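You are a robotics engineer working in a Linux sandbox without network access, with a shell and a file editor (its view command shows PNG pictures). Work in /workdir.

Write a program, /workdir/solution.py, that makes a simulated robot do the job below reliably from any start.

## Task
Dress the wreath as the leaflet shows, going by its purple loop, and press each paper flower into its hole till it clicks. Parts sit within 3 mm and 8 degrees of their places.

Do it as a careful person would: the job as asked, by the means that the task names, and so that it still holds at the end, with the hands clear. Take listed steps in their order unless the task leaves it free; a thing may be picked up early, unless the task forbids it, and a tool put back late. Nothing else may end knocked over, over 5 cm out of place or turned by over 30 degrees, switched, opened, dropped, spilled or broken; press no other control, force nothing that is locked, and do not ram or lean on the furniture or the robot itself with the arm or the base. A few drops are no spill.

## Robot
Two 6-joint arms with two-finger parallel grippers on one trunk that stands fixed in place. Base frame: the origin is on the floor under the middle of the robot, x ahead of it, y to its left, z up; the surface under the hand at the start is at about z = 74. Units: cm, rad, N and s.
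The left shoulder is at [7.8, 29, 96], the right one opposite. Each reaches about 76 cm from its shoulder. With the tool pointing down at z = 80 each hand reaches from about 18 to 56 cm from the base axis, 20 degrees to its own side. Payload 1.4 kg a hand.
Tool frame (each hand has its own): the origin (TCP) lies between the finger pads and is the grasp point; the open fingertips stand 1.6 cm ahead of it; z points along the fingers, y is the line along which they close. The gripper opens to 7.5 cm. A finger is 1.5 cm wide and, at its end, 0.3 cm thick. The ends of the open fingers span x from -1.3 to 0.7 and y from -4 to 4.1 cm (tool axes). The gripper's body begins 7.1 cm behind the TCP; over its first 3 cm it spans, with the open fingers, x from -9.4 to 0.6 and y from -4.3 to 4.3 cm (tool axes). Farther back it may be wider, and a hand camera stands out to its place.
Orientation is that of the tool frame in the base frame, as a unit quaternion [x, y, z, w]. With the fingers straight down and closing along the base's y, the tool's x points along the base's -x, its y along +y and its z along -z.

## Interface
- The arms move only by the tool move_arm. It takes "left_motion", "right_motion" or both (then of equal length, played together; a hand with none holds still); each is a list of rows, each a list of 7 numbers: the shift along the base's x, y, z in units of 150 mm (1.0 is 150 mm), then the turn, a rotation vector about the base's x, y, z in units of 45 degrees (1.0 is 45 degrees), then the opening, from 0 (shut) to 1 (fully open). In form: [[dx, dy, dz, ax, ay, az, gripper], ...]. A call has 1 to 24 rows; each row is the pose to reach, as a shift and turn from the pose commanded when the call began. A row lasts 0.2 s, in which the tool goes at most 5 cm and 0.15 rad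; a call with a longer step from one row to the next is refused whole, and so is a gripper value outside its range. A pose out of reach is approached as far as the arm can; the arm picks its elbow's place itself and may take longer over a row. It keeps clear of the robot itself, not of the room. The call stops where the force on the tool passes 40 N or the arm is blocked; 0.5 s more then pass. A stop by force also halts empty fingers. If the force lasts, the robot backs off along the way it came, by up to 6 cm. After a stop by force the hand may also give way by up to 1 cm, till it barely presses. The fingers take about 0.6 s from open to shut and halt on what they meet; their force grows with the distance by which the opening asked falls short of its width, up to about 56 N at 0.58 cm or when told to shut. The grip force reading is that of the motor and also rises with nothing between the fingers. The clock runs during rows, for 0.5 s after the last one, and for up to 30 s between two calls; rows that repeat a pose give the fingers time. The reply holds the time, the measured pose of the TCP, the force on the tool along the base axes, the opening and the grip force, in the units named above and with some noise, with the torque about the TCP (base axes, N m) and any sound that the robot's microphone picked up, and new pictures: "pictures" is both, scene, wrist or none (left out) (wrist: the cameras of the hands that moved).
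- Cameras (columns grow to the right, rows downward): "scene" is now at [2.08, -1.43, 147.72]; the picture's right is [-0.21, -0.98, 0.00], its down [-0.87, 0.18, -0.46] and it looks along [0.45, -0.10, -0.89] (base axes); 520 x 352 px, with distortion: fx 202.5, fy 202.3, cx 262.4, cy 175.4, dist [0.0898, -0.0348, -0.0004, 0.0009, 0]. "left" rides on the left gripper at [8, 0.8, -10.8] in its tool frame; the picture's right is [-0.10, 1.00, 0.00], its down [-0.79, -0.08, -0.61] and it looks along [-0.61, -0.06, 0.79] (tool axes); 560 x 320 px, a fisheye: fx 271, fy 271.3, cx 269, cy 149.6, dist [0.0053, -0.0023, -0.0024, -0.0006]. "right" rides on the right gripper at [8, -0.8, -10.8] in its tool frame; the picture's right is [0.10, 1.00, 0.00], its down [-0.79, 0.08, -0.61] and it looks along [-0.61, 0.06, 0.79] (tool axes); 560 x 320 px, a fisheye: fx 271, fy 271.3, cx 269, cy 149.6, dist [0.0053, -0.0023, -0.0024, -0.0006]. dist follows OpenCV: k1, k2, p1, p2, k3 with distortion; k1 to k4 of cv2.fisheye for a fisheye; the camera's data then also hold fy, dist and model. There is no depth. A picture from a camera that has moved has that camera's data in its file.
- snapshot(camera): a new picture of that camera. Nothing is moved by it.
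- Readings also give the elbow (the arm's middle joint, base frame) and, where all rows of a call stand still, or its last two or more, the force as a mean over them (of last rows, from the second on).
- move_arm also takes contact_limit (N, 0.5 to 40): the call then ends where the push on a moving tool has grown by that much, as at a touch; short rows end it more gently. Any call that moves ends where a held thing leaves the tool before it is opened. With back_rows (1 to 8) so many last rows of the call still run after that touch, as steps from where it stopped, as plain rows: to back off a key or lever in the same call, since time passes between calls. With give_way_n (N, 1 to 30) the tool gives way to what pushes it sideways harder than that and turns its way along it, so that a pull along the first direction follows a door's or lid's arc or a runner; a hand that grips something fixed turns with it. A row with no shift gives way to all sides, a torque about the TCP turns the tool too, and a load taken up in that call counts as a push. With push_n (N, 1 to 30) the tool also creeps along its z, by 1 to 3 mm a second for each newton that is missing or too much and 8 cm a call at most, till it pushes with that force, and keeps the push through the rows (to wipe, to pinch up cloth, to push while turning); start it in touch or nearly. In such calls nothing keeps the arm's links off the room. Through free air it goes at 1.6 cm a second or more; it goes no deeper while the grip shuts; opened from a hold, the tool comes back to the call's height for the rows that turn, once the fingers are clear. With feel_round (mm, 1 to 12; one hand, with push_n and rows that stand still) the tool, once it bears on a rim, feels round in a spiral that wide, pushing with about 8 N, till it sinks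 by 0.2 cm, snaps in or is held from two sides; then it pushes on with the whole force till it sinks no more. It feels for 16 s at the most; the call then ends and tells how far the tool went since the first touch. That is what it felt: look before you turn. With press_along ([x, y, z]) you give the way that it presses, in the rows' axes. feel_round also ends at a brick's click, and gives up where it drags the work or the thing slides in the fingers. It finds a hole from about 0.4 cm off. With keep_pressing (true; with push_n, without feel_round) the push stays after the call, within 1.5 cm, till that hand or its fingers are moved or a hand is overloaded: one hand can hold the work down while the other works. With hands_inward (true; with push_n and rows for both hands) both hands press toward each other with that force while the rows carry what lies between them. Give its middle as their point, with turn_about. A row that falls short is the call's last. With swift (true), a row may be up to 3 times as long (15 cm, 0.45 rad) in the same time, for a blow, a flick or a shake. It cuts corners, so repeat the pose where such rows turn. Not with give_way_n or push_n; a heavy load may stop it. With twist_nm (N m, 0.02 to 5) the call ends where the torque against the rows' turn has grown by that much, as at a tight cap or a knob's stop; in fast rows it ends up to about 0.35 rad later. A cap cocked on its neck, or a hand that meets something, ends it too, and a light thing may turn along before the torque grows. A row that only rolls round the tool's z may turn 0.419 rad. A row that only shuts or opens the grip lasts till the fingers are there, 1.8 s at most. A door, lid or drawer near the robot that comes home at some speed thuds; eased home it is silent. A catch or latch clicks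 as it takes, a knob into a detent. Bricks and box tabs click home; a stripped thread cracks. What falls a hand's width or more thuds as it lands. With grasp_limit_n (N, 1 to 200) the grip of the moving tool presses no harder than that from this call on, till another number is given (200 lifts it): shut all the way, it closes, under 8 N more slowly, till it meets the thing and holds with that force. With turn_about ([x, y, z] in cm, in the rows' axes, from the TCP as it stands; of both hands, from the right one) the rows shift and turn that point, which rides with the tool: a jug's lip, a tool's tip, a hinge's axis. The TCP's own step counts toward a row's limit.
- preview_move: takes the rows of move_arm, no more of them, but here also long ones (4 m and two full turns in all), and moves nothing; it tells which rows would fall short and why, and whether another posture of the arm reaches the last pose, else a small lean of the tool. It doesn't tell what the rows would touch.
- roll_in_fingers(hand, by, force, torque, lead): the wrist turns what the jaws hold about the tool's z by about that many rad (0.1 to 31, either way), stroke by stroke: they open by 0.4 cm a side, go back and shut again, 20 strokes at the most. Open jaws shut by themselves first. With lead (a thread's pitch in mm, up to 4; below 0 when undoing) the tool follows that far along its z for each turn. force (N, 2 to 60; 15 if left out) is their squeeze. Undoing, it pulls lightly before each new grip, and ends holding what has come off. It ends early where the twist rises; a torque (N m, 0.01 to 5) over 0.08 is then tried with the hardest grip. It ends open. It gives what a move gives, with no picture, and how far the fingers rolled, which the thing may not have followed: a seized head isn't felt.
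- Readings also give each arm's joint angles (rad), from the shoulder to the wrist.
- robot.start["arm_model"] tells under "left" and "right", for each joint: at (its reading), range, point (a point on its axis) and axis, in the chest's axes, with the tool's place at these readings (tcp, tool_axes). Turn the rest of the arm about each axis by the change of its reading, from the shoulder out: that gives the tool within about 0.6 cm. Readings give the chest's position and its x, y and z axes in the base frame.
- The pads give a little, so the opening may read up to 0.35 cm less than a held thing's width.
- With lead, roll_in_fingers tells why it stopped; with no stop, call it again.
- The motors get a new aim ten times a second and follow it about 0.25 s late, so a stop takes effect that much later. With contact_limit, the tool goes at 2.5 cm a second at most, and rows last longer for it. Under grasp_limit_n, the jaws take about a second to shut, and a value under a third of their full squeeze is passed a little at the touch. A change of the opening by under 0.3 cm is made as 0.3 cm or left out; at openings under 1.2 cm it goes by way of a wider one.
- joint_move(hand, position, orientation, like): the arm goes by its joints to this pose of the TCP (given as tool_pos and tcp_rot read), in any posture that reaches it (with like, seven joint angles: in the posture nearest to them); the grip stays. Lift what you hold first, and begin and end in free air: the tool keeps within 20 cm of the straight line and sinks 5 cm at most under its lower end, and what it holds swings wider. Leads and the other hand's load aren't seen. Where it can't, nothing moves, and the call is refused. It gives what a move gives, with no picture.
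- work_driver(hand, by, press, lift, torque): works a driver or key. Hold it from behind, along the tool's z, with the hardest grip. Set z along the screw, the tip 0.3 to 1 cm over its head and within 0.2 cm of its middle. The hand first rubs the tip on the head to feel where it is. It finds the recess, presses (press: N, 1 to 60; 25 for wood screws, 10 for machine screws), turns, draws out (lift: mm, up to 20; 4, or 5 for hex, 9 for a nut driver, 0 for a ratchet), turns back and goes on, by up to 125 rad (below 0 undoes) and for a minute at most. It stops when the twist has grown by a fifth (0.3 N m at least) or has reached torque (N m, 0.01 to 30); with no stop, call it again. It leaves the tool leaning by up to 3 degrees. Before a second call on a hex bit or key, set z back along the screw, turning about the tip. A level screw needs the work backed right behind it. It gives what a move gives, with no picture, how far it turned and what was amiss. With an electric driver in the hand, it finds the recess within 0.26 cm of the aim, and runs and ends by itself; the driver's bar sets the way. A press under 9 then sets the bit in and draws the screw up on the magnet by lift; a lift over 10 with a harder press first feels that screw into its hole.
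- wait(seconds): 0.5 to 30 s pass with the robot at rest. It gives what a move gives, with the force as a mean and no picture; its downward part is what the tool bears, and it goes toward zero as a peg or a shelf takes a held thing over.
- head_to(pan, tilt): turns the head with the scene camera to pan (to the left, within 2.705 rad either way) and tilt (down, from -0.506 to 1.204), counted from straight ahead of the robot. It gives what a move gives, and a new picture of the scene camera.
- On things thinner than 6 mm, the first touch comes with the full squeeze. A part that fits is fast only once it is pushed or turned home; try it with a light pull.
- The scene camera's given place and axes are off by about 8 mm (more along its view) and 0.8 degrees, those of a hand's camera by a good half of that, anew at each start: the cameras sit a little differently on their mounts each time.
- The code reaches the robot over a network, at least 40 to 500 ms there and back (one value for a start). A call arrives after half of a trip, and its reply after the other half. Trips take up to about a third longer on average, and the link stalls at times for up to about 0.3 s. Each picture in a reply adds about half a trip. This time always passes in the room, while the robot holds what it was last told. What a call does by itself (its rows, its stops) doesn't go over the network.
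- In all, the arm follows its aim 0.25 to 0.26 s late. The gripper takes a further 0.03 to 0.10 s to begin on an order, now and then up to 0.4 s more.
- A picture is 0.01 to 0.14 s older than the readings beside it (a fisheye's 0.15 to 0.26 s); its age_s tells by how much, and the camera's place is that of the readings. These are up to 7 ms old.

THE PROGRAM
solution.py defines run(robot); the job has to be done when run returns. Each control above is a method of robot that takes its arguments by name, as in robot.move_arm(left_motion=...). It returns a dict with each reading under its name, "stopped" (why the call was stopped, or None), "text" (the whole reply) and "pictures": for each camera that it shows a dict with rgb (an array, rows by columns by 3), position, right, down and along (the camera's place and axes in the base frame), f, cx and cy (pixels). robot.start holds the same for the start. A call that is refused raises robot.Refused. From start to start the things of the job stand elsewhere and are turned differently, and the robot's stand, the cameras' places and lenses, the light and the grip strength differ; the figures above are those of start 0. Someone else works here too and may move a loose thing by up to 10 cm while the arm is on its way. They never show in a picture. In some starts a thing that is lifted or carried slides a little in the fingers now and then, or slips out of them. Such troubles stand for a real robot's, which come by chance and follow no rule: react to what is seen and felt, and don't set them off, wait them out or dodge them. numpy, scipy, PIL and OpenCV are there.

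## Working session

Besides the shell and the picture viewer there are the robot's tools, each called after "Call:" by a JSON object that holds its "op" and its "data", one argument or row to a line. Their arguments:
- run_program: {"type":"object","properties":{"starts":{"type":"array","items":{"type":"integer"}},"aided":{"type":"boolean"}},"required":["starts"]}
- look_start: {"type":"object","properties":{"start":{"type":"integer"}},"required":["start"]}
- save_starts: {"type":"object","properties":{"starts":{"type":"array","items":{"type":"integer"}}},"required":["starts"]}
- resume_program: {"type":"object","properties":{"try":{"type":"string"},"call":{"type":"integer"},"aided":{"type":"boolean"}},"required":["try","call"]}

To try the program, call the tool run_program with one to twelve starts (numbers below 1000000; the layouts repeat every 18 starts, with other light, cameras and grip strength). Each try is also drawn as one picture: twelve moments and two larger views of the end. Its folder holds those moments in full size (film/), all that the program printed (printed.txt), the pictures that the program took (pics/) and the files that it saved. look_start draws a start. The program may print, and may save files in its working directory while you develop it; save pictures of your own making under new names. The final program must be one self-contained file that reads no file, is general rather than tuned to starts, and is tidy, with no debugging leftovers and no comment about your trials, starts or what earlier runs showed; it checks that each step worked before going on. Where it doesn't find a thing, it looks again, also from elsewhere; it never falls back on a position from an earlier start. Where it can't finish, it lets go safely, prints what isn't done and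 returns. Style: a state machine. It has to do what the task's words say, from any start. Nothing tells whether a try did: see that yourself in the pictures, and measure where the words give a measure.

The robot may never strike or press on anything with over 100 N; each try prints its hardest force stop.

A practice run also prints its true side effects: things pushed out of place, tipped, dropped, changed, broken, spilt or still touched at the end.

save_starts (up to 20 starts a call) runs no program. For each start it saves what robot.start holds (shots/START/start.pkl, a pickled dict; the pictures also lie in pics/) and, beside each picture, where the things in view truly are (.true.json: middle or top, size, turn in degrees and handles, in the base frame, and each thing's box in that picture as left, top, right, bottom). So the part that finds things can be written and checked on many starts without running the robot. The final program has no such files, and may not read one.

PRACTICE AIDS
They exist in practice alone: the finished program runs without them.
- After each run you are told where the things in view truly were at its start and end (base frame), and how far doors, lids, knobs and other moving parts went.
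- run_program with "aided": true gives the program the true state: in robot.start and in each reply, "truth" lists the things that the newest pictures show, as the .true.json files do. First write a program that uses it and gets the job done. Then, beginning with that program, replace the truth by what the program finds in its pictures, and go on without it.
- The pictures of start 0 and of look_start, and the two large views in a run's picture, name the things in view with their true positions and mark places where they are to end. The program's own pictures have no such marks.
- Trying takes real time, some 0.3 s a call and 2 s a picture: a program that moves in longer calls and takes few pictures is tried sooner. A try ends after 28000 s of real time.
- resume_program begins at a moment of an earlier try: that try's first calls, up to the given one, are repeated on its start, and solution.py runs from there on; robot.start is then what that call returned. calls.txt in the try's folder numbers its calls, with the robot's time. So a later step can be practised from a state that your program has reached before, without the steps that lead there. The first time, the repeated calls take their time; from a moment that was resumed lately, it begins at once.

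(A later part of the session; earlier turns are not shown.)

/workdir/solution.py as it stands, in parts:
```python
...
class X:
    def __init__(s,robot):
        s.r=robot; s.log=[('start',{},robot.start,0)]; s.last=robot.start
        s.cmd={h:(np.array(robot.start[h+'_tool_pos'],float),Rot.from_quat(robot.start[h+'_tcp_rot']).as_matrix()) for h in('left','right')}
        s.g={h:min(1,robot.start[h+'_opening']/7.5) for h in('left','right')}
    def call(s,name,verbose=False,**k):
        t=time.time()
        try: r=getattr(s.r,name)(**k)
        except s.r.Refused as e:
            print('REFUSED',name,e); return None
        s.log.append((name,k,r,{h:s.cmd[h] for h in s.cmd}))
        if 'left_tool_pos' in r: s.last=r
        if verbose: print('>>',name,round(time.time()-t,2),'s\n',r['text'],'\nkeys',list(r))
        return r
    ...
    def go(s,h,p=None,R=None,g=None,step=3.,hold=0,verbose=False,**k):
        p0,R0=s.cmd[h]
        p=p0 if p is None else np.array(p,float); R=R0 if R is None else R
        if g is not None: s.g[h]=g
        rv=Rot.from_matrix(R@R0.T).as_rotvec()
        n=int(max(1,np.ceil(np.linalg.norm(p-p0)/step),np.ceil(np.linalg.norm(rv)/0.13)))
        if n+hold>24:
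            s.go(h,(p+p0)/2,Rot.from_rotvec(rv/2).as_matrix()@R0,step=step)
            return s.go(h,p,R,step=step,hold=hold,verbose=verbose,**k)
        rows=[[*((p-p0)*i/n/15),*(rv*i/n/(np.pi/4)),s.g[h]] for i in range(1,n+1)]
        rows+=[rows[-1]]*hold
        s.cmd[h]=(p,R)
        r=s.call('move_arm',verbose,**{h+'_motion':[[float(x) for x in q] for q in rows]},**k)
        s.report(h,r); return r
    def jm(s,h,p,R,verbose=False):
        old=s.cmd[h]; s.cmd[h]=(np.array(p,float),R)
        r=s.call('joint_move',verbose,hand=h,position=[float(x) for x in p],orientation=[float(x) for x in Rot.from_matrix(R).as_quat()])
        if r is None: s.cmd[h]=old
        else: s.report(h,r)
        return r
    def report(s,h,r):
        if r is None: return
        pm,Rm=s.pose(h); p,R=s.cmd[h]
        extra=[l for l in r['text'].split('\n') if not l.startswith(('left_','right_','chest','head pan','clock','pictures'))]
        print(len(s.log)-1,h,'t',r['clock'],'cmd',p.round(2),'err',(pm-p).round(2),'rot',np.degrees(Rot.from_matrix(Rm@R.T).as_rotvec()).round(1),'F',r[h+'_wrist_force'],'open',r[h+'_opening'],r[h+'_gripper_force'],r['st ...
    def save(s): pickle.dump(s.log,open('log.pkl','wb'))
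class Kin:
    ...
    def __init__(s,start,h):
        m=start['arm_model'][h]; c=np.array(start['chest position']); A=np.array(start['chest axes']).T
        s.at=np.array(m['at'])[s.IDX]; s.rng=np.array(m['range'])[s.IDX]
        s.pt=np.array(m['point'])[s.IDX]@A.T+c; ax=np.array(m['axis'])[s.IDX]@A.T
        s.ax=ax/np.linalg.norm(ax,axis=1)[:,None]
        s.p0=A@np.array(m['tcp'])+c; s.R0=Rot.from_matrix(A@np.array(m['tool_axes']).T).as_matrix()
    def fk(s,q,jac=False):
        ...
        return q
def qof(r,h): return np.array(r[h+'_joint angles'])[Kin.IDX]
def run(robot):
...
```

```bash
cd /workdir; cat > dev/base1.py <<'E'
import pickle, time
import numpy as np, cv2
from scipy.spatial.transform import Rotation as Rot
from scipy.optimize import least_squares
np.set_printoptions(suppress=True,linewidth=200,precision=2)
def rot(axis,a):
    a=np.asarray(a,float); c,s=np.cos(a),np.sin(a); R=np.zeros(a.shape+(3,3)); i,j=(axis+1)%3,(axis+2)%3
    R[...,axis,axis]=1; R[...,i,i]=c; R[...,j,j]=c; R[...,j,i]=s; R[...,i,j]=-s
    return R
def ori(head=0,tilt=0,roll=0):
    return rot(2,np.radians(head))@rot(1,np.pi-np.radians(tilt))@rot(2,np.radians(roll))
class Chain:
    USED=[0,1,3,4,5,6]
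    def __init__(s,start,side):
        m=start['arm_model'][side]; c=np.array(start['chest position']); A=np.array(start['chest axes']).T
        pt=np.array(m['point'])[s.USED]@A.T+c; ax=np.array(m['axis'])[s.USED]@A.T
        tcp=A@np.array(m['tcp'])+c; R=Rot.from_matrix(A@np.array(m['tool_axes']).T).as_matrix()
        s.base=np.r_[pt[0,:2],pt[1,2]]; s.r0=np.linalg.norm(pt[1]-s.base)
        wrist=pt[5]+ax[5]*((pt[4]-pt[5])@ax[5])
        s.tool=R.T@(tcp-wrist)
        a0=np.arctan2(*(wrist-s.base)[1::-1]); plane=rot(2,a0)
        links=np.diff(np.vstack([pt[1:4],wrist]),axis=0)@plane
        s.len=np.hypot(links[:,0],links[:,2]); pitch=np.arctan2(links[:,0],links[:,2])
        phi,a4,a5=s._wrist(plane.T@R)
        at=np.array([a0,pitch[0],pitch[1]-pitch[0],phi-pitch[1],a4,a5])
        canon=np.array([[0,0,1],plane[:,1],plane[:,1],plane[:,1],(plane@rot(1,phi))[:,0],R[:,2]])
        s.sign=np.sign((canon*ax).sum(1)); s.zero=at-s.sign*np.array(m['at'])[s.USED]
        s.lim=np.sort(np.array(m['range'])[s.USED]*s.sign[:,None]+s.zero[:,None],axis=1)
    @staticmethod
    def _wrist(M):
        return np.arctan2(M[...,0,2],M[...,2,2])%(2*np.pi),-np.arcsin(np.clip(M[...,1,2],-1,1)),np.arctan2(M[...,1,0],M[...,1,1])
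    def angles(s,q): return np.array(q)[s.USED]*s.sign+s.zero
    def points(s,a):
        a=np.asarray(a,float); pitch=np.cumsum(a[...,1:4],-1)
        r=s.r0+np.cumsum(s.len*np.sin(pitch),-1); z=np.cumsum(s.len*np.cos(pitch),-1)
        return s.base+np.stack([r*np.cos(a[...,:1]),r*np.sin(a[...,:1]),z],-1)
    def fk(s,a):
        a=np.asarray(a,float)
        R=rot(2,a[...,0])@rot(1,a[...,1:4].sum(-1))@rot(0,a[...,4])@rot(2,a[...,5])
        return s.points(a)[...,2,:]+R@s.tool,R
    def ik(s,p,R):
        w=p-R@s.tool-s.base; a0=np.arctan2(w[...,1],w[...,0])
        phi,a4,a5=s._wrist(rot(2,-a0)@R); l1,l2,l3=s.len
        r=np.hypot(w[...,0],w[...,1])-s.r0-l3*np.sin(phi); z=w[...,2]-l3*np.cos(phi)
        c=(r*r+z*z-l1*l1-l2*l2)/(2*l1*l2); a2=np.arccos(np.clip(c,-1,1))
        a1=np.arctan2(r,z)-np.arctan2(l2*np.sin(a2),l1+l2*np.cos(a2))
        a=np.stack([a0,a1,a2,phi-a1-a2,a4,a5],-1)
        room=np.minimum(a-s.lim[:,0],s.lim[:,1]-a).min(-1)
        return a,np.where(np.abs(c)<1,room,1-np.abs(c)-1e-3)
class X:
    def __init__(s,robot):
        s.r=robot; s.log=[('start',{},robot.start,0)]; s.last=robot.start
        s.K={h:Chain(robot.start,h) for h in('left','right')}
        s.cmd={h:s.a(h) for h in s.K}
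        s.g={h:min(1,robot.start[h+'_opening']/7.5) for h in s.K}
    def a(s,h): return s.K[h].angles(s.last[h+'_joint angles'])
    def call(s,name,verbose=False,**k):
        try: r=getattr(s.r,name)(**k)
        except s.r.Refused as e:
            print('REFUSED',name,e); return None
        s.log.append((name,k,r,dict(s.cmd)))
        if 'left_tool_pos' in r: s.last=r
        if verbose: print('>>',name,r['text'])
        return r
    def pose(s,h): return np.array(s.last[h+'_tool_pos'],float),Rot.from_quat(s.last[h+'_tcp_rot']).as_matrix()
    def rows(s,h,path,hold=0,quiet=False,**k):
        K=s.K[h]; path=list(path)+[path[-1]]*hold
        while path:
            part,path=path[:24],path[24:]
            p0,R0=K.fk(s.cmd[h]); p,R=K.fk(np.array(part))
            rows=np.c_[(p-p0)/15,Rot.from_matrix(R@R0.T).as_rotvec()/(np.pi/4),np.full(len(p),s.g[h])]
            s.cmd[h]=part[-1]
            r=s.call('move_arm',**{h+'_motion':rows.tolist()},**({} if path else k))
        if not quiet: s.report(h,r)
        return r
    def goq(s,h,a,g=None,step=4.,**k):
        if g is not None: s.g[h]=g
        K=s.K[h]; a0=s.cmd[h]; t=np.linspace(0,1,41)[:,None]; p,R=K.fk(a0+(a-a0)*t)
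        n=int(max(1,np.ceil(40*np.linalg.norm(np.diff(p,axis=0),axis=1).max()/step),np.ceil(40*Rot.from_matrix(R[1:]@R[:-1].transpose(0,2,1)).magnitude().max()/.14)))
        return s.rows(h,[a0+(a-a0)*i/n for i in range(1,n+1)],**k)
    def go(s,h,p,R,**k):
        a,room=s.K[h].ik(np.array(p,float),R)
        if room<0.02: print('UNREACHABLE',h,p,a,room); return
        return s.goq(h,a,**k)
    def jm(s,h,a):
        old=s.cmd[h]; s.cmd[h]=a; p,R=s.K[h].fk(a)
        r=s.call('joint_move',hand=h,position=p.tolist(),orientation=Rot.from_matrix(R).as_quat().tolist())
        if r is None: s.cmd[h]=old
        else: s.report(h,r)
        return r
    def report(s,h,r):
        if r is None: return
        pm,Rm=s.pose(h); p,R=s.K[h].fk(s.cmd[h])
        extra=[l for l in r['text'].split('\n') if not l.startswith(('left_','right_','chest','head pan','clock','pictures',h+' joints allow'))]
        print(len(s.log)-1,h[0],r['clock'],'at',pm,'lag',((s.a(h)-s.cmd[h])*1000).round().astype(int),'F',r[h+'_wrist_force'],'o',r[h+'_opening'],r[h+'_gripper_force'],r['stopped'] or '',extra or '')
    def save(s): pickle.dump(s.log,open('log.pkl','wb'))
E
python3 - <<'E'
exec(open('/workdir/dev/base1.py').read())
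np.set_printoptions(precision=4)
for s in [0,3,9]:
  st=pickle.load(open(f'/workdir/shots/{s}/start.pkl','rb'))
  for h in['left','right']:
    K=Chain(st,h); a=K.angles(st[h+'_joint angles']); p,R=K.fk(a)
    print(K.base,K.r0,K.len,K.tool,K.sign,K.zero); print('  ',p-st[h+'_tool_pos'],Rot.from_matrix(R@Rot.from_quat(st[h+'_tcp_rot']).as_matrix().T).magnitude(),K.ik(p,R)[0]-a)
print(K.lim)
E
cat > dev/e3.py <<'E'
def run(robot):
    x=X(robot); rng=np.random.default_rng(1)
    try:
        W=np.array([t['centre'] for t in robot.start['truth'] if 'leafy' in t['name']][0])
        for h,sg in(('left',1),('right',-1)): x.jm(h,x.K[h].ik(np.array([25,38*sg,95.]),ori(20*sg))[0])
        for h,sg in(('left',1),('right',-1)):
            K=x.K[h]
            base=np.degrees(np.arctan2(W[1]-30*sg,W[0]-6)); n=0
            while n<22:
                R=ori(base+rng.uniform(-90,90),rng.uniform(-25,40),0); R=R@rot(2,rng.uniform(-.7,.7))
                look=R@np.array([-.61,0,.79])
                if look[2]>-.3: continue
                cam=W+rng.normal(0,3,3)*[1,1,0]-look*rng.uniform(20,38)+R@np.array([-5,0,-4])
                p=cam-R@np.array([8,0,-10.8])
                a,room=K.ik(p,R)
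                path=x.cmd[h]+(a-x.cmd[h])*np.linspace(0,1,20)[:,None]; pp,RR=K.fk(path)
                if room<.08 or a[2]<.3 or pp[:,2].min()<85 or (pp+RR@np.array([8,0,-10.8]))[:,2].min()<85 or pp[:,0].max()>56: continue
                x.goq(h,a,hold=8,pictures='wrist'); n+=1
            x.go(h,[W[0],W[1],86],ori(base,20),hold=8,pictures='wrist')
            q0=x.cmd[h]; sgn=np.array([1,1,-1,1,1,1])
            for k,o in enumerate([.02,.04,.044,.048,.052,.056,.06,.064,.068,.068,.03,.01,.006,.002,-.002,-.006,-.01,-.014,-.018,-.018]):
                x.goq(h,q0+o*sgn,hold=2,**({'pictures':'wrist'} if k in(9,19) else {}))
            x.go(h,[25,38*sg,95],ori(20*sg))
    finally: x.save()
E
cat dev/base1.py dev/e3.py > solution.py
```

```text
[ 5.988  30.0124 96.    ] 2.0008499795197037 [26.3961 25.2278  7.4061] [ 4.4034  0.0037 16.6274] [-1.  1.  1.  1. -1. -1.] [ 0.0004 -0.0001 -0.2402  0.2405  1.5708 -0.    ]
   [ 0.0188  0.014  -0.0188] 0.0012778062486590478 [ 0.  0. -0.  0.  0.  0.]
[  6.012  -29.9876  96.    ] 2.0002501443969467 [26.3994 25.2261  7.4056] [ 4.3992 -0.0013 16.631 ] [1. 1. 1. 1. 1. 1.] [ 0.0005 -0.     -0.2403  0.2404 -1.5707  0.0001]
   [-0.0244  0.0277  0.0056] 0.0007893633445584448 [ 0.  0.  0. -0.  0.  0.]
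[ 5.988  29.9824 96.01  ] 1.996421958833352 [26.3964 25.2294  7.4056] [ 4.3918 -0.0014 16.6246] [-1.  1.  1.  1. -1. -1.] [ 0.0003 -0.     -0.2405  0.2406  1.5707 -0.0001]
   [0.0112 0.0079 0.0434] 0.0017132638170106332 [ 0.  0. -0.  0.  0.  0.]
[  6.012  -30.0176  96.01  ] 1.9961213984925876 [26.4042 25.2263  7.4021] [ 4.4023 -0.0003 16.6284] [1. 1. 1. 1. 1. 1.] [ 0.0004  0.0001 -0.2402  0.24   -1.5709  0.    ]
   [ 0.0328 -0.0379  0.0195] 0.001653341110997935 [ 0. -0.  0. -0. -0.  0.]
[ 6. 30. 96.] 2.001424492705133 [26.4022 25.2271  7.3977] [ 4.4006 -0.0035 16.6303] [-1.  1.  1.  1. -1. -1.] [ 0.0001 -0.0001 -0.24    0.2402  1.5707  0.    ]
   [ 0.0199 -0.0455 -0.0292] 0.002012587219568926 [ 0. -0.  0. -0.  0. -0.]
[  6. -30.  96.] 2.003696583817022 [26.394  25.2298  7.3998] [ 4.3995 -0.0005 16.6245] [1. 1. 1. 1. 1. 1.] [ 0.0002 -0.0003 -0.2399  0.2402 -1.5708  0.    ]
   [-0.007   0.0095 -0.0098] 0.0015417754694402339 [ 0.  0. -0.  0.  0. -0.]
[[-2.5829  3.0196]
 [-1.5361  2.0592]
 [-0.205   2.8144]
 [-1.2957  1.7761]
 [-1.5359  1.5359]
 [-2.0594  2.0595]]
```

Call:
{"op": "run_program", "data": {
  "starts": [3,5,12,13],
  "aided": true
}}

```text
start 3: the program ran to its end; ended at 267 s after 95 calls; force stops 0; side effects: none; picture: runs/006_start3/film.png
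truly, at the start (base frame, cm): leafy wreath ring middle [43.5, 7.1, 75.2], turned -90.0 degrees; peony head middle [25.5, 29.3, 76.5], turned 165.0 degrees; rose head middle [27.4, -33.5, 75.2], turned 96.0 degrees; chrysanthemum head middle [51.0, -32.5, 76.2], turned -128.0 degrees; hydrangea head middle [40.2, 52.8, 76.6], turned -50.0 degrees; rose head middle [24.0, -20.7, 76.3], turned -177.0 degrees; rose head middle [34.1, 26.1, 75.2], turned -78.0 degrees; peony head middle [37.6, -12.2, 75.5], turned -60.0 degrees; chrysanthemum head middle [61.1, 28.1, 76.2], turned 28.0 degrees; rose head middle [38.0, 45.3, 75.2], turned 9.0 degrees; hydrangea head middle [40.1, -28.5, 75.6], turned 180.0 degrees; rose head middle [36.6, -38.4, 75.2], turned 99.0 degrees; chrysanthemum head middle [45.1, 48.6, 76.2], turned 116.0 degrees; peony head middle [61.6, -18.0, 76.5], turned 68.0 degrees; rose head middle [25.6, 40.1, 75.2], turned -119.0 degrees; chrysanthemum head middle [51.7, 23.6, 76.2], turned -29.0 degrees
truly, at the end (base frame, cm): leafy wreath ring middle [38.4, 8.3, 75.2], turned -90.0 degrees; peony head middle [25.5, 29.3, 76.5], turned 165.0 degrees; rose head middle [27.4, -33.5, 75.2], turned 96.0 degrees; chrysanthemum head middle [51.0, -32.5, 76.2], turned -128.0 degrees; hydrangea head middle [40.2, 52.8, 76.6], turned -50.0 degrees; rose head middle [24.0, -20.7, 76.3], turned -177.0 degrees; rose head middle [33.8, 26.0, 75.2], turned -107.0 degrees; peony head middle [37.6, -12.2, 75.5], turned -60.0 degrees; chrysanthemum head middle [61.1, 28.1, 76.2], turned 28.0 degrees; rose head middle [38.0, 45.3, 75.2], turned 9.0 degrees; hydrangea head middle [40.1, -28.5, 75.6], turned 180.0 degrees; rose head middle [36.6, -38.4, 75.2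], turned 99.0 degrees; chrysanthemum head middle [45.1, 48.6, 76.2], turned 116.0 degrees; peony head middle [61.6, -18.0, 76.5], turned 68.0 degrees; rose head middle [25.6, 40.1, 75.2], turned -119.0 degrees; chrysanthemum head middle [51.7, 23.6, 76.2], turned -29.0 degrees
68 r 214.5 at [28.31 12.48 92.83] lag [  3 -30  34 -25 -11  -5] F [-3.9, -9.7, -3.5] o 7.51 0.0  
70 r 221.5 at [47.46 -5.29 84.41] lag [ 2 28 -5 14 17 12] F [7.1, 4.4, -0.8] o 7.51 0.2  
71 r 224.6 at [ 42.29 -12.01  88.06] lag [  9  17   0 -22  19  -8] F [4.8, 3.6, -0.7] o 7.51 0.0  
73 r 231.2 at [21.15  8.65 91.02] lag [ -1 -18  15 -11 -22 -10] F [-0.6, -8.7, -2.6] o 7.51 0.1  
74 r 235.2 at [43.33  6.71 86.91] lag [  2 -27  12  13  17  14] F [-9.6, -10.3, -1.8] o 7.51 0.2  
75 r 236.7 at [42.98  7.3  86.43] lag [ -6 -29  20  -7   1  -4] F [-7.6, -8.3, -0.4] o 7.51 0.1  
76 r 238.0 at [42.13  7.95 85.72] lag [ -5 -28  26 -16 -16 -10] F [-9.7, -10.0, -1.8] o 7.51 0.0  
77 r 239.3 at [42.22  7.99 85.84] lag [ -7 -31  25 -19 -15 -14] F [-8.8, -9.9, -1.5] o 7.51 0.0  
78 r 240.7 at [42.13  8.09 85.56] lag [ -9 -22  15 -12 -19 -17] F [-9.3, -11.4, -1.5] o 7.51 0.0  
79 r 242.0 at [41.99  8.23 85.56] lag [ -8 -26  19 -16 -16 -15] F [-7.3, -7.6, -0.1] o 7.51 0.1  
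80 r 243.3 at [41.69  8.23 85.42] lag [ -7 -29  23 -15 -20 -14] F [-9.0, -12.6, -1.8] o 7.51 0.2  
81 r 244.7 at [41.61  8.33 85.38] lag [ -7 -31  27 -19 -18 -15] F [-8.6, -11.4, -0.3] o 7.51 0.1  
82 r 246.0 at [41.45  8.46 85.27] lag [ -6 -33  31 -23 -15 -13] F [-8.4, -10.8, -0.5] o 7.51 0.1  
83 r 247.4 at [41.41  8.53 85.17] lag [ -8 -23  12 -11 -19 -14] F [-9.8, -11.5, -0.8] o 7.51 0.0  
84 r 248.7 at [41.4   8.54 85.17] lag [ -8 -23  12 -11 -19 -14] F [-9.7, -11.2, -2.5] o 7.51 0.0  
85 r 250.1 at [42.11  7.29 84.21] lag [ 2 15 11  6 13  8] F [5.2, 5.7, 0.5] o 7.51 0.0  
86 r 251.5 at [42.83  6.97 84.28] lag [  2  35 -11  17  12   9] F [9.2, 8.8, -0.3] o 7.51 0.1  
87 r 252.8 at [42.93  6.91 84.29] lag [  3  39 -15  19  11  10] F [9.4, 8.8, -0.4] o 7.51 0.0  
88 r 254.2 at [43.01  6.9  84.32] lag [ 5 34 -3  9 14 12] F [9.4, 10.8, 0.2] o 7.51 0.0  
89 r 255.6 at [43.16  6.72 84.31] lag [ 6 38 -7 13 16 12] F [4.7, 7.1, -1.7] o 7.51 0.1  
90 r 256.9 at [43.24  6.73 84.35] lag [  8  42 -11  14  20  13] F [8.7, 10.4, -0.3] o 7.51 0.1  
91 r 258.3 at [43.47  6.75 84.66] lag [ 7 34 -5  4 13 13] F [7.1, 8.2, -0.4] o 7.51 0.0  
92 r 259.6 at [43.55  6.68 84.66] lag [ 9 38 -9  8 17 12] F [3.3, 4.8, -1.8] o 7.51 0.0  
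93 r 260.9 at [43.69  6.52 84.67] lag [  6  42 -13  12  13  13] F [4.1, 5.6, -1.4] o 7.51 0.0  
94 r 262.3 at [43.7   6.52 84.69] lag [  6  40 -13  12  13  13] F [3.5, 5.3, -1.7] o 7.51 0.1  
95 r 266.7 at [ 25.77 -38.04  94.99] lag [ 20  22 -22  -9  12  16] F [5.6, -0.9, 2.4] o 7.51 0.0

start 5: the program ran to its end; ended at 255 s after 96 calls; force stops 0; side effects: none; picture: runs/006_start5/film.png
truly, at the start (base frame, cm): leafy wreath ring middle [43.5, -2.9, 75.2], turned -90.0 degrees; peony head middle [36.1, 17.8, 76.5], turned -20.0 degrees; rose head middle [62.2, -23.2, 75.2], turned 40.0 degrees; chrysanthemum head middle [45.8, -46.4, 76.2], turned 121.0 degrees; hydrangea head middle [48.5, 16.8, 75.6], turned 63.0 degrees; rose head middle [27.3, -27.6, 76.2], turned 161.0 degrees; rose head middle [68.9, 34.1, 75.2], turned 48.0 degrees; peony head middle [28.2, -42.5, 76.5], turned 93.0 degrees; chrysanthemum head middle [60.6, 23.1, 76.2], turned 171.0 degrees; rose head middle [57.5, 40.7, 75.2], turned 1.0 degrees; hydrangea head middle [62.5, -32.1, 76.6], turned 37.0 degrees; rose head middle [46.2, -22.2, 75.2], turned 167.0 degrees; chrysanthemum head middle [34.1, 39.9, 76.2], turned -41.0 degrees; peony head middle [58.2, -44.8, 76.5], turned 88.0 degrees; rose head middle [46.4, 39.5, 75.2], turned -168.0 degrees; chrysanthemum head middle [24.2, 23.0, 76.2], turned 6.0 degrees
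truly, at the end (base frame, cm): leafy wreath ring middle [43.5, -2.9, 75.2], turned -90.0 degrees; peony head middle [36.1, 17.8, 76.5], turned -20.0 degrees; rose head middle [62.2, -23.2, 75.2], turned 40.0 degrees; chrysanthemum head middle [45.8, -46.4, 76.2], turned 121.0 degrees; hydrangea head middle [48.5, 16.8, 75.6], turned 63.0 degrees; rose head middle [27.3, -27.6, 76.2], turned 161.0 degrees; rose head middle [68.9, 34.1, 75.2], turned 48.0 degrees; peony head middle [28.2, -42.5, 76.5], turned 93.0 degrees; chrysanthemum head middle [60.6, 23.1, 76.2], turned 171.0 degrees; rose head middle [57.5, 40.7, 75.2], turned 1.0 degrees; hydrangea head middle [62.5, -32.1, 76.6], turned 37.0 degrees; rose head middle [46.2, -22.2, 75.2], turned 167.0 degrees; chrysanthemum head middle [34.1, 39.9, 76.2], turned -41.0 degrees; peony head middle [58.2, -44.8, 76.5], turned 88.0 degrees; rose head middle [46.4, 39.5, 75.2], turned -168.0 degrees; chrysanthemum head middle [24.2, 23.0, 76.2], turned 6.0 degrees

69 r 204.7 at [ 46.43 -14.85  86.43] lag [  4 -11 -17  24  17  13] F [1.4, 0.3, 2.8] o 7.5 0.1  
71 r 212.1 at [29.21  6.11 88.68] lag [ -2 -23  13 -13 -19 -12] F [-2.3, -7.5, -0.8] o 7.5 0.0  
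72 r 215.0 at [39.94  6.47 87.66] lag [ -6 -21   0  18  11  12] F [-2.5, -3.2, 1.7] o 7.5 0.0  
74 r 222.1 at [ 39.11 -22.18  88.31] lag [  2  21 -17  20  16  17] F [5.5, 0.2, 0.3] o 7.5 0.0  
75 r 226.0 at [42.77 -3.06 86.53] lag [  4 -30  27   7 -12 -14] F [-6.2, -5.6, -0.3] o 7.5 0.1  
76 r 227.3 at [43.06 -2.4  86.25] lag [ -4 -26  19 -13 -11 -13] F [-8.0, -7.1, -1.8] o 7.5 0.1  
77 r 228.6 at [42.55 -1.78 85.79] lag [ -1 -27  23 -19 -12 -10] F [-8.1, -7.2, -1.2] o 7.5 0.1  
78 r 229.9 at [42.53 -1.79 85.79] lag [ -5 -31  27 -23 -15 -13] F [-5.7, -5.8, -0.5] o 7.5 0.1  
79 r 231.2 at [42.53 -1.71 85.75] lag [ -6 -24  15 -13 -17 -17] F [-6.9, -6.4, -0.6] o 7.5 0.1  
80 r 232.4 at [42.39 -1.57 85.71] lag [ -3 -28  19 -17 -10 -10] F [-6.1, -5.7, -0.8] o 7.5 0.1  
81 r 233.7 at [42.23 -1.53 85.54] lag [ -5 -27  20 -16 -11 -14] F [-7.1, -7.2, -0.3] o 7.5 0.1  
82 r 235.0 at [42.09 -1.36 85.42] lag [ -4 -27  24 -18 -15 -13] F [-6.2, -6.0, -0.5] o 7.5 0.1  
83 r 236.2 at [42.08 -1.29 85.37] lag [ -4 -26  21 -19  -8  -8] F [-5.9, -6.0, 0.3] o 7.5 0.0  
84 r 237.5 at [42.   -1.22 85.22] lag [ -5 -20  11  -9 -11 -10] F [-7.5, -6.6, -0.5] o 7.5 0.1  
85 r 238.8 at [42.   -1.21 85.23] lag [ -5 -20  11  -9 -11 -10] F [-5.8, -6.8, -1.2] o 7.5 0.1  
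86 r 240.1 at [42.62 -2.29 84.88] lag [  4  18 -12  17  13  14] F [5.3, 4.8, 0.3] o 7.5 0.1  
87 r 241.4 at [42.98 -2.74 84.76] lag [  6  33 -18  21  16  18] F [7.5, 6.8, -0.9] o 7.5 0.1  
88 r 242.6 at [42.99 -2.78 84.78] lag [  7  32 -15  18  10  13] F [7.6, 7.2, 0.1] o 7.5 0.0  
89 r 243.9 at [43.08 -2.92 84.77] lag [  6  36 -19  22  12  14] F [7.5, 6.5, -0.3] o 7.5 0.0  
90 r 245.2 at [43.13 -2.98 84.77] lag [  8  42 -24  26  14  16] F [6.2, 5.1, -0.9] o 7.5 0.1  
91 r 246.4 at [43.26 -3.06 85.05] lag [  8  32 -14  18  15  16] F [6.4, 6.1, -1.4] o 7.5 0.1  
92 r 247.7 at [43.33 -3.17 85.09] lag [  9  36 -18  22  17  19] F [5.1, 5.3, -1.6] o 7.5 0.1  
93 r 249.0 at [43.48 -3.28 85.14] lag [  6  36 -21  21  10  12] F [8.1, 6.0, -0.8] o 7.5 0.0  
94 r 250.3 at [43.48 -3.34 85.18] lag [ 10  33 -12  14  14  16] F [7.3, 5.5, -0.8] o 7.5 0.0  
95 r 251.5 at [43.48 -3.34 85.19] lag [ 10  33 -12  14  13  16] F [6.4, 5.3, -1.3] o 7.5 0.1  
96 r 255.1 at [ 25.81 -38.29  94.94] lag [  8  13 -14 -21  10  15] F [4.5, -0.4, 0.9] o 7.5 0.2

start 12: the program ran to its end; ended at 248 s after 97 calls; force stops 0; side effects: none; picture: runs/006_start12/film.png
truly, at the start (base frame, cm): leafy wreath ring middle [43.5, 2.1, 75.2], turned -90.0 degrees; peony head middle [61.6, 41.8, 76.5], turned -136.0 degrees; rose head middle [50.7, -38.6, 75.2], turned 137.0 degrees; chrysanthemum head middle [48.4, -17.7, 76.2], turned -115.0 degrees; hydrangea head middle [68.0, 22.7, 76.6], turned 85.0 degrees; rose head middle [62.5, -30.0, 75.2], turned 42.0 degrees; rose head middle [61.9, 33.0, 75.2], turned 101.0 degrees; peony head middle [26.3, -38.8, 76.5], turned 96.0 degrees; chrysanthemum head middle [53.8, 23.7, 76.2], turned -78.0 degrees; rose head middle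 [41.0, 40.8, 76.3], turned 84.0 degrees; hydrangea head middle [25.0, -17.7, 76.6], turned 82.0 degrees; rose head middle [34.1, -18.3, 75.2], turned 7.0 degrees; chrysanthemum head middle [23.3, 40.3, 76.2], turned -75.0 degrees; peony head middle [36.1, -40.2, 76.5], turned 36.0 degrees; rose head middle [52.2, 46.0, 75.2], turned -11.0 degrees; chrysanthemum head middle [44.6, 22.1, 76.2], turned 127.0 degrees
truly, at the end (base frame, cm): leafy wreath ring middle [43.5, 2.1, 75.2], turned -90.0 degrees; peony head middle [61.6, 41.8, 76.5], turned -136.0 degrees; rose head middle [50.7, -38.6, 75.2], turned 137.0 degrees; chrysanthemum head middle [48.4, -17.7, 76.2], turned -115.0 degrees; hydrangea head middle [68.0, 22.7, 76.6], turned 85.0 degrees; rose head middle [62.5, -30.0, 75.2], turned 42.0 degrees; rose head middle [61.9, 33.0, 75.2], turned 101.0 degrees; peony head middle [26.3, -38.8, 76.5], turned 96.0 degrees; chrysanthemum head middle [53.8, 23.7, 76.2], turned -78.0 degrees; rose head middle [41.0, 40.8, 76.3], turned 84.0 degrees; hydrangea head middle [25.0, -17.7, 76.6], turned 82.0 degrees; rose head middle [34.1, -18.3, 75.2], turned 7.0 degrees; chrysanthemum head middle [23.3, 40.3, 76.2], turned -75.0 degrees; peony head middle [36.1, -40.2, 76.5], turned 36.0 degrees; rose head middle [52.2, 46.0, 75.2], turned -11.0 degrees; chrysanthemum head middle [44.6, 22.1, 76.2], turned 127.0 degrees
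 [-3.7, -7.8, -2.1] o 7.5 0.1  
69 r 197.0 at [47.29 -9.97 86.22] lag [  3  -4 -16  20  19  10] F [0.8, 0.4, 2.1] o 7.5 0.1  
71 r 203.8 at [39.38 11.63 87.52] lag [ -4 -17  -1  -5 -19 -11] F [-7.4, -11.8, -2.5] o 7.5 0.0  
73 r 210.4 at [ 40.56 -17.27  88.13] lag [ 8 19 -8  9 20 17] F [6.5, 1.4, -0.2] o 7.5 0.1  
75 r 216.6 at [21.49  4.92 90.92] lag [ -1 -16  16 -13 -18 -13] F [-2.7, -7.7, -1.6] o 7.5 0.0  
76 r 220.4 at [43.19  1.31 86.42] lag [ -5 -22  22  14  16  14] F [-7.5, -7.2, -0.7] o 7.5 0.1  
77 r 221.6 at [43.06  2.31 86.11] lag [ -5 -19  14  -4  -1  -6] F [-6.8, -7.2, -1.3] o 7.5 0.0  
78 r 222.8 at [42.45  3.05 85.7 ] lag [ -6 -22  19 -15 -16 -10] F [-7.4, -7.1, -0.3] o 7.5 0.1  
79 r 224.0 at [42.45  3.06 85.7 ] lag [ -8 -24  19 -16 -16 -14] F [-6.8, -8.6, -0.9] o 7.5 0.0  
80 r 225.1 at [42.35  3.19 85.71] lag [ -9 -28  23 -20 -19 -15] F [-6.6, -7.3, 0.4] o 7.5 0.0  
81 r 226.3 at [42.2   3.31 85.58] lag [ -8 -30  27 -24 -14 -10] F [-6.1, -7.2, -0.1] o 7.5 0.1  
82 r 227.5 at [42.03  3.35 85.45] lag [ -7 -27  22 -17 -14 -11] F [-8.6, -8.5, -1.7] o 7.5 0.1  
83 r 228.6 at [41.89  3.48 85.44] lag [ -7 -30  26 -21 -17 -13] F [-5.0, -7.0, -0.4] o 7.5 0.0  
84 r 229.8 at [41.77  3.59 85.27] lag [ -6 -30  30 -25 -15 -13] F [-6.5, -7.7, -1.0] o 7.5 0.1  
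85 r 231.0 at [41.8   3.64 85.13] lag [ -8 -20  13 -12 -14 -12] F [-7.5, -8.0, -0.6] o 7.5 0.1  
86 r 232.1 at [41.78  3.64 85.13] lag [ -8 -20  12 -12 -14 -12] F [-8.5, -8.4, -1.4] o 7.5 0.0  
87 r 233.4 at [42.43  2.63 84.84] lag [  6  16 -11  16  17  12] F [4.8, 6.2, 1.2] o 7.5 0.2  
88 r 234.5 at [42.87  2.03 84.36] lag [ 5 33 -4 10 16 13] F [7.5, 8.1, -0.2] o 7.5 0.1  
89 r 235.7 at [42.88  2.02 84.37] lag [ 9 37 -8 15 20 13] F [5.4, 5.6, -1.4] o 7.5 0.0  
90 r 236.9 at [43.08  2.04 84.65] lag [  7  34 -12  14  15  15] F [8.0, 7.2, 0.1] o 7.5 0.0  
91 r 238.0 at [43.18  1.95 84.65] lag [  8  38 -16  18  18  16] F [7.1, 7.4, -1.0] o 7.5 0.1  
92 r 239.2 at [43.29  1.81 84.79] lag [  7  36 -14  17  16  11] F [8.4, 8.6, 0.4] o 7.5 0.0  
93 r 240.4 at [43.41  1.72 84.81] lag [  9  40 -18  19  19  15] F [7.1, 7.3, -0.3] o 7.5 0.1  
94 r 241.6 at [43.49  1.57 85.01] lag [  8  34 -13  18  16  11] F [8.3, 8.3, -1.0] o 7.5 0.0  
95 r 242.7 at [43.6   1.5  85.09] lag [ 8 33 -8 13 16 11] F [8.7, 7.6, -0.2] o 7.5 0.1  
96 r 243.9 at [43.63  1.52 85.1 ] lag [ 6 33 -8 11 16 11] F [7.0, 7.9, -0.1] o 7.5 0.0  
97 r 247.7 at [ 25.7  -38.34  94.95] lag [  4  14 -13 -17  12  15] F [3.3, -1.8, 1.5] o 7.5 0.0

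start 13: the program ran to its end; ended at 251 s after 95 calls; force stops 0; side effects: none; picture: runs/006_start13/film.png
truly, at the start (base frame, cm): leafy wreath ring middle [39.7, 7.2, 75.2], turned -90.0 degrees; peony head middle [44.6, 45.0, 76.5], turned 179.0 degrees; rose head middle [43.5, -34.8, 75.2], turned -105.0 degrees; chrysanthemum head middle [20.1, -18.1, 76.2], turned 67.0 degrees; hydrangea head middle [44.8, 34.8, 77.4], turned -99.0 degrees; rose head middle [17.9, -9.5, 75.2], turned -91.0 degrees; rose head middle [53.2, 35.6, 75.2], turned -166.0 degrees; peony head middle [30.4, -33.0, 76.5], turned 76.0 degrees; chrysanthemum head middle [24.8, 18.9, 76.1], turned 121.0 degrees; rose head middle [35.1, 45.7, 75.2], turned 159.0 degrees; hydrangea head middle [48.1, -25.7, 77.4], turned -90.0 degrees; rose head middle [32.0, -14.7, 76.2], turned 132.0 degrees; chrysanthemum head middle [37.5, 35.9, 77.0], turned -99.0 degrees; peony head middle [55.0, -15.8, 76.5], turned 40.0 degrees; rose head middle [22.0, 44.7, 75.2], turned -75.0 degrees; chrysanthemum head middle [62.6, 42.0, 76.2], turned 126.0 degrees
truly, at the end (base frame, cm): leafy wreath ring middle [39.7, 7.2, 75.2], turned -90.0 degrees; peony head middle [44.6, 45.0, 76.5], turned 179.0 degrees; rose head middle [43.5, -34.8, 75.2], turned -105.0 degrees; chrysanthemum head middle [20.1, -18.1, 76.2], turned 67.0 degrees; hydrangea head middle [44.8, 34.8, 77.4], turned -99.0 degrees; rose head middle [17.9, -9.5, 75.2], turned -91.0 degrees; rose head middle [53.2, 35.6, 75.2], turned -166.0 degrees; peony head middle [30.4, -33.0, 76.5], turned 76.0 degrees; chrysanthemum head middle [24.8, 18.9, 76.1], turned 121.0 degrees; rose head middle [35.1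, 45.7, 75.2], turned 159.0 degrees; hydrangea head middle [48.1, -25.7, 77.4], turned -90.0 degrees; rose head middle [32.0, -14.7, 76.2], turned 132.0 degrees; chrysanthemum head middle [37.5, 35.9, 77.0], turned -99.0 degrees; peony head middle [55.0, -15.8, 76.5], turned 40.0 degrees; rose head middle [22.0, 44.7, 75.2], turned -75.0 degrees; chrysanthemum head middle [62.6, 42.0, 76.2], turned 126.0 degrees
208.3 at [44.42  4.43 88.4 ] lag [  5 -34  32 -21  12  12] F [-9.2, -10.3, -1.6] o 7.5 0.1  
71 r 211.4 at [42.    0.58 84.12] lag [  4  28  -4  13  16 -16] F [5.2, 4.0, -0.4] o 7.5 0.1  
72 r 214.0 at [41.41  2.63 84.91] lag [ -3  29  -8   8  20 -12] F [9.5, 6.3, -0.7] o 7.5 0.1  
73 r 219.5 at [31.16  0.76 85.37] lag [ -9  25 -14  14 -13 -12] F [5.5, 5.3, -0.8] o 7.5 0.0  
74 r 223.0 at [39.46  7.25 86.54] lag [  8 -31  34 -22  17  17] F [-8.6, -8.8, -1.5] o 7.5 0.1  
75 r 224.2 at [39.21  7.39 86.24] lag [ -5 -29  26 -15   1  -3] F [-8.2, -10.0, -0.2] o 7.5 0.0  
76 r 225.4 at [38.38  7.96 85.85] lag [ -4 -29  25 -13 -16 -16] F [-8.7, -10.4, -2.0] o 7.5 0.0  
77 r 226.6 at [38.4   8.   85.74] lag [ -8 -25  15  -6 -16  -9] F [-6.3, -10.3, -1.8] o 7.5 0.1  
78 r 227.8 at [38.31  8.12 85.75] lag [ -9 -27  18 -10 -19 -11] F [-4.4, -6.4, 0.3] o 7.5 0.1  
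79 r 229.1 at [38.13  8.08 85.55] lag [ -9 -27  22 -11 -21 -14] F [-8.1, -10.0, -1.0] o 7.5 0.1  
80 r 230.3 at [37.96  8.26 85.56] lag [ -8 -31  24 -15 -18 -14] F [-6.3, -8.5, -0.5] o 7.5 0.1  
81 r 231.5 at [37.88  8.2  85.33] lag [-10 -27  23 -12 -20 -16] F [-6.0, -8.0, -0.4] o 7.5 0.0  
82 r 232.7 at [37.7   8.33 85.32] lag [ -7 -31  27 -16 -17 -17] F [-6.1, -8.8, -2.3] o 7.5 0.0  
83 r 233.9 at [37.63  8.39 85.17] lag [ -9 -26  20 -11 -18 -10] F [-8.3, -11.2, -1.0] o 7.5 0.0  
84 r 235.1 at [37.61  8.43 85.17] lag [ -9 -26  20 -11 -18 -10] F [-8.1, -10.9, -0.9] o 7.5 0.1  
85 r 236.4 at [38.55  7.83 85.11] lag [  8  10 -14  16  17  15] F [3.7, 3.9, 1.0] o 7.5 0.1  
86 r 237.6 at [39.15  7.29 84.79] lag [  7  30 -19  21  19  14] F [6.0, 7.5, -0.4] o 7.5 0.1  
87 r 238.8 at [39.16  7.34 84.64] lag [  9  34 -16  13  18  17] F [7.1, 10.0, -0.4] o 7.5 0.0  
88 r 240.0 at [39.31  7.14 84.54] lag [  8  36 -13  11  15  17] F [7.8, 11.1, -0.1] o 7.5 0.0  
89 r 241.2 at [39.41  7.05 84.56] lag [  7  40 -17  15  11  11] F [7.3, 9.3, -0.3] o 7.5 0.1  
90 r 242.4 at [39.5   7.11 84.72] lag [ 11  39 -19  14  15  13] F [8.0, 11.2, 0.3] o 7.5 0.0  
91 r 243.7 at [39.65  6.95 84.78] lag [  9  41 -21  18  15  13] F [8.9, 11.2, -0.3] o 7.5 0.2  
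92 r 244.9 at [39.79  6.88 84.96] lag [ 10  39 -18  15  16  16] F [7.6, 10.4, 0.4] o 7.5 0.0  
93 r 246.1 at [39.96  6.73 84.97] lag [  9  41 -20  19  20  16] F [7.7, 9.5, -0.7] o 7.5 0.0  
94 r 247.3 at [39.96  6.72 84.97] lag [  9  41 -20  19  20  16] F [8.2, 9.9, -1.0] o 7.5 0.1  
95 r 251.4 at [ 25.67 -38.29  94.96] lag [  4  19 -17 -11   7   4] F [4.6, -0.7, 1.4] o 7.5 0.0
```

```bash
ls /workdir/runs
```

```text
002_start1
003_start0
005_start3
005_start5
006_start12
006_start13
006_start3
006_start5
```

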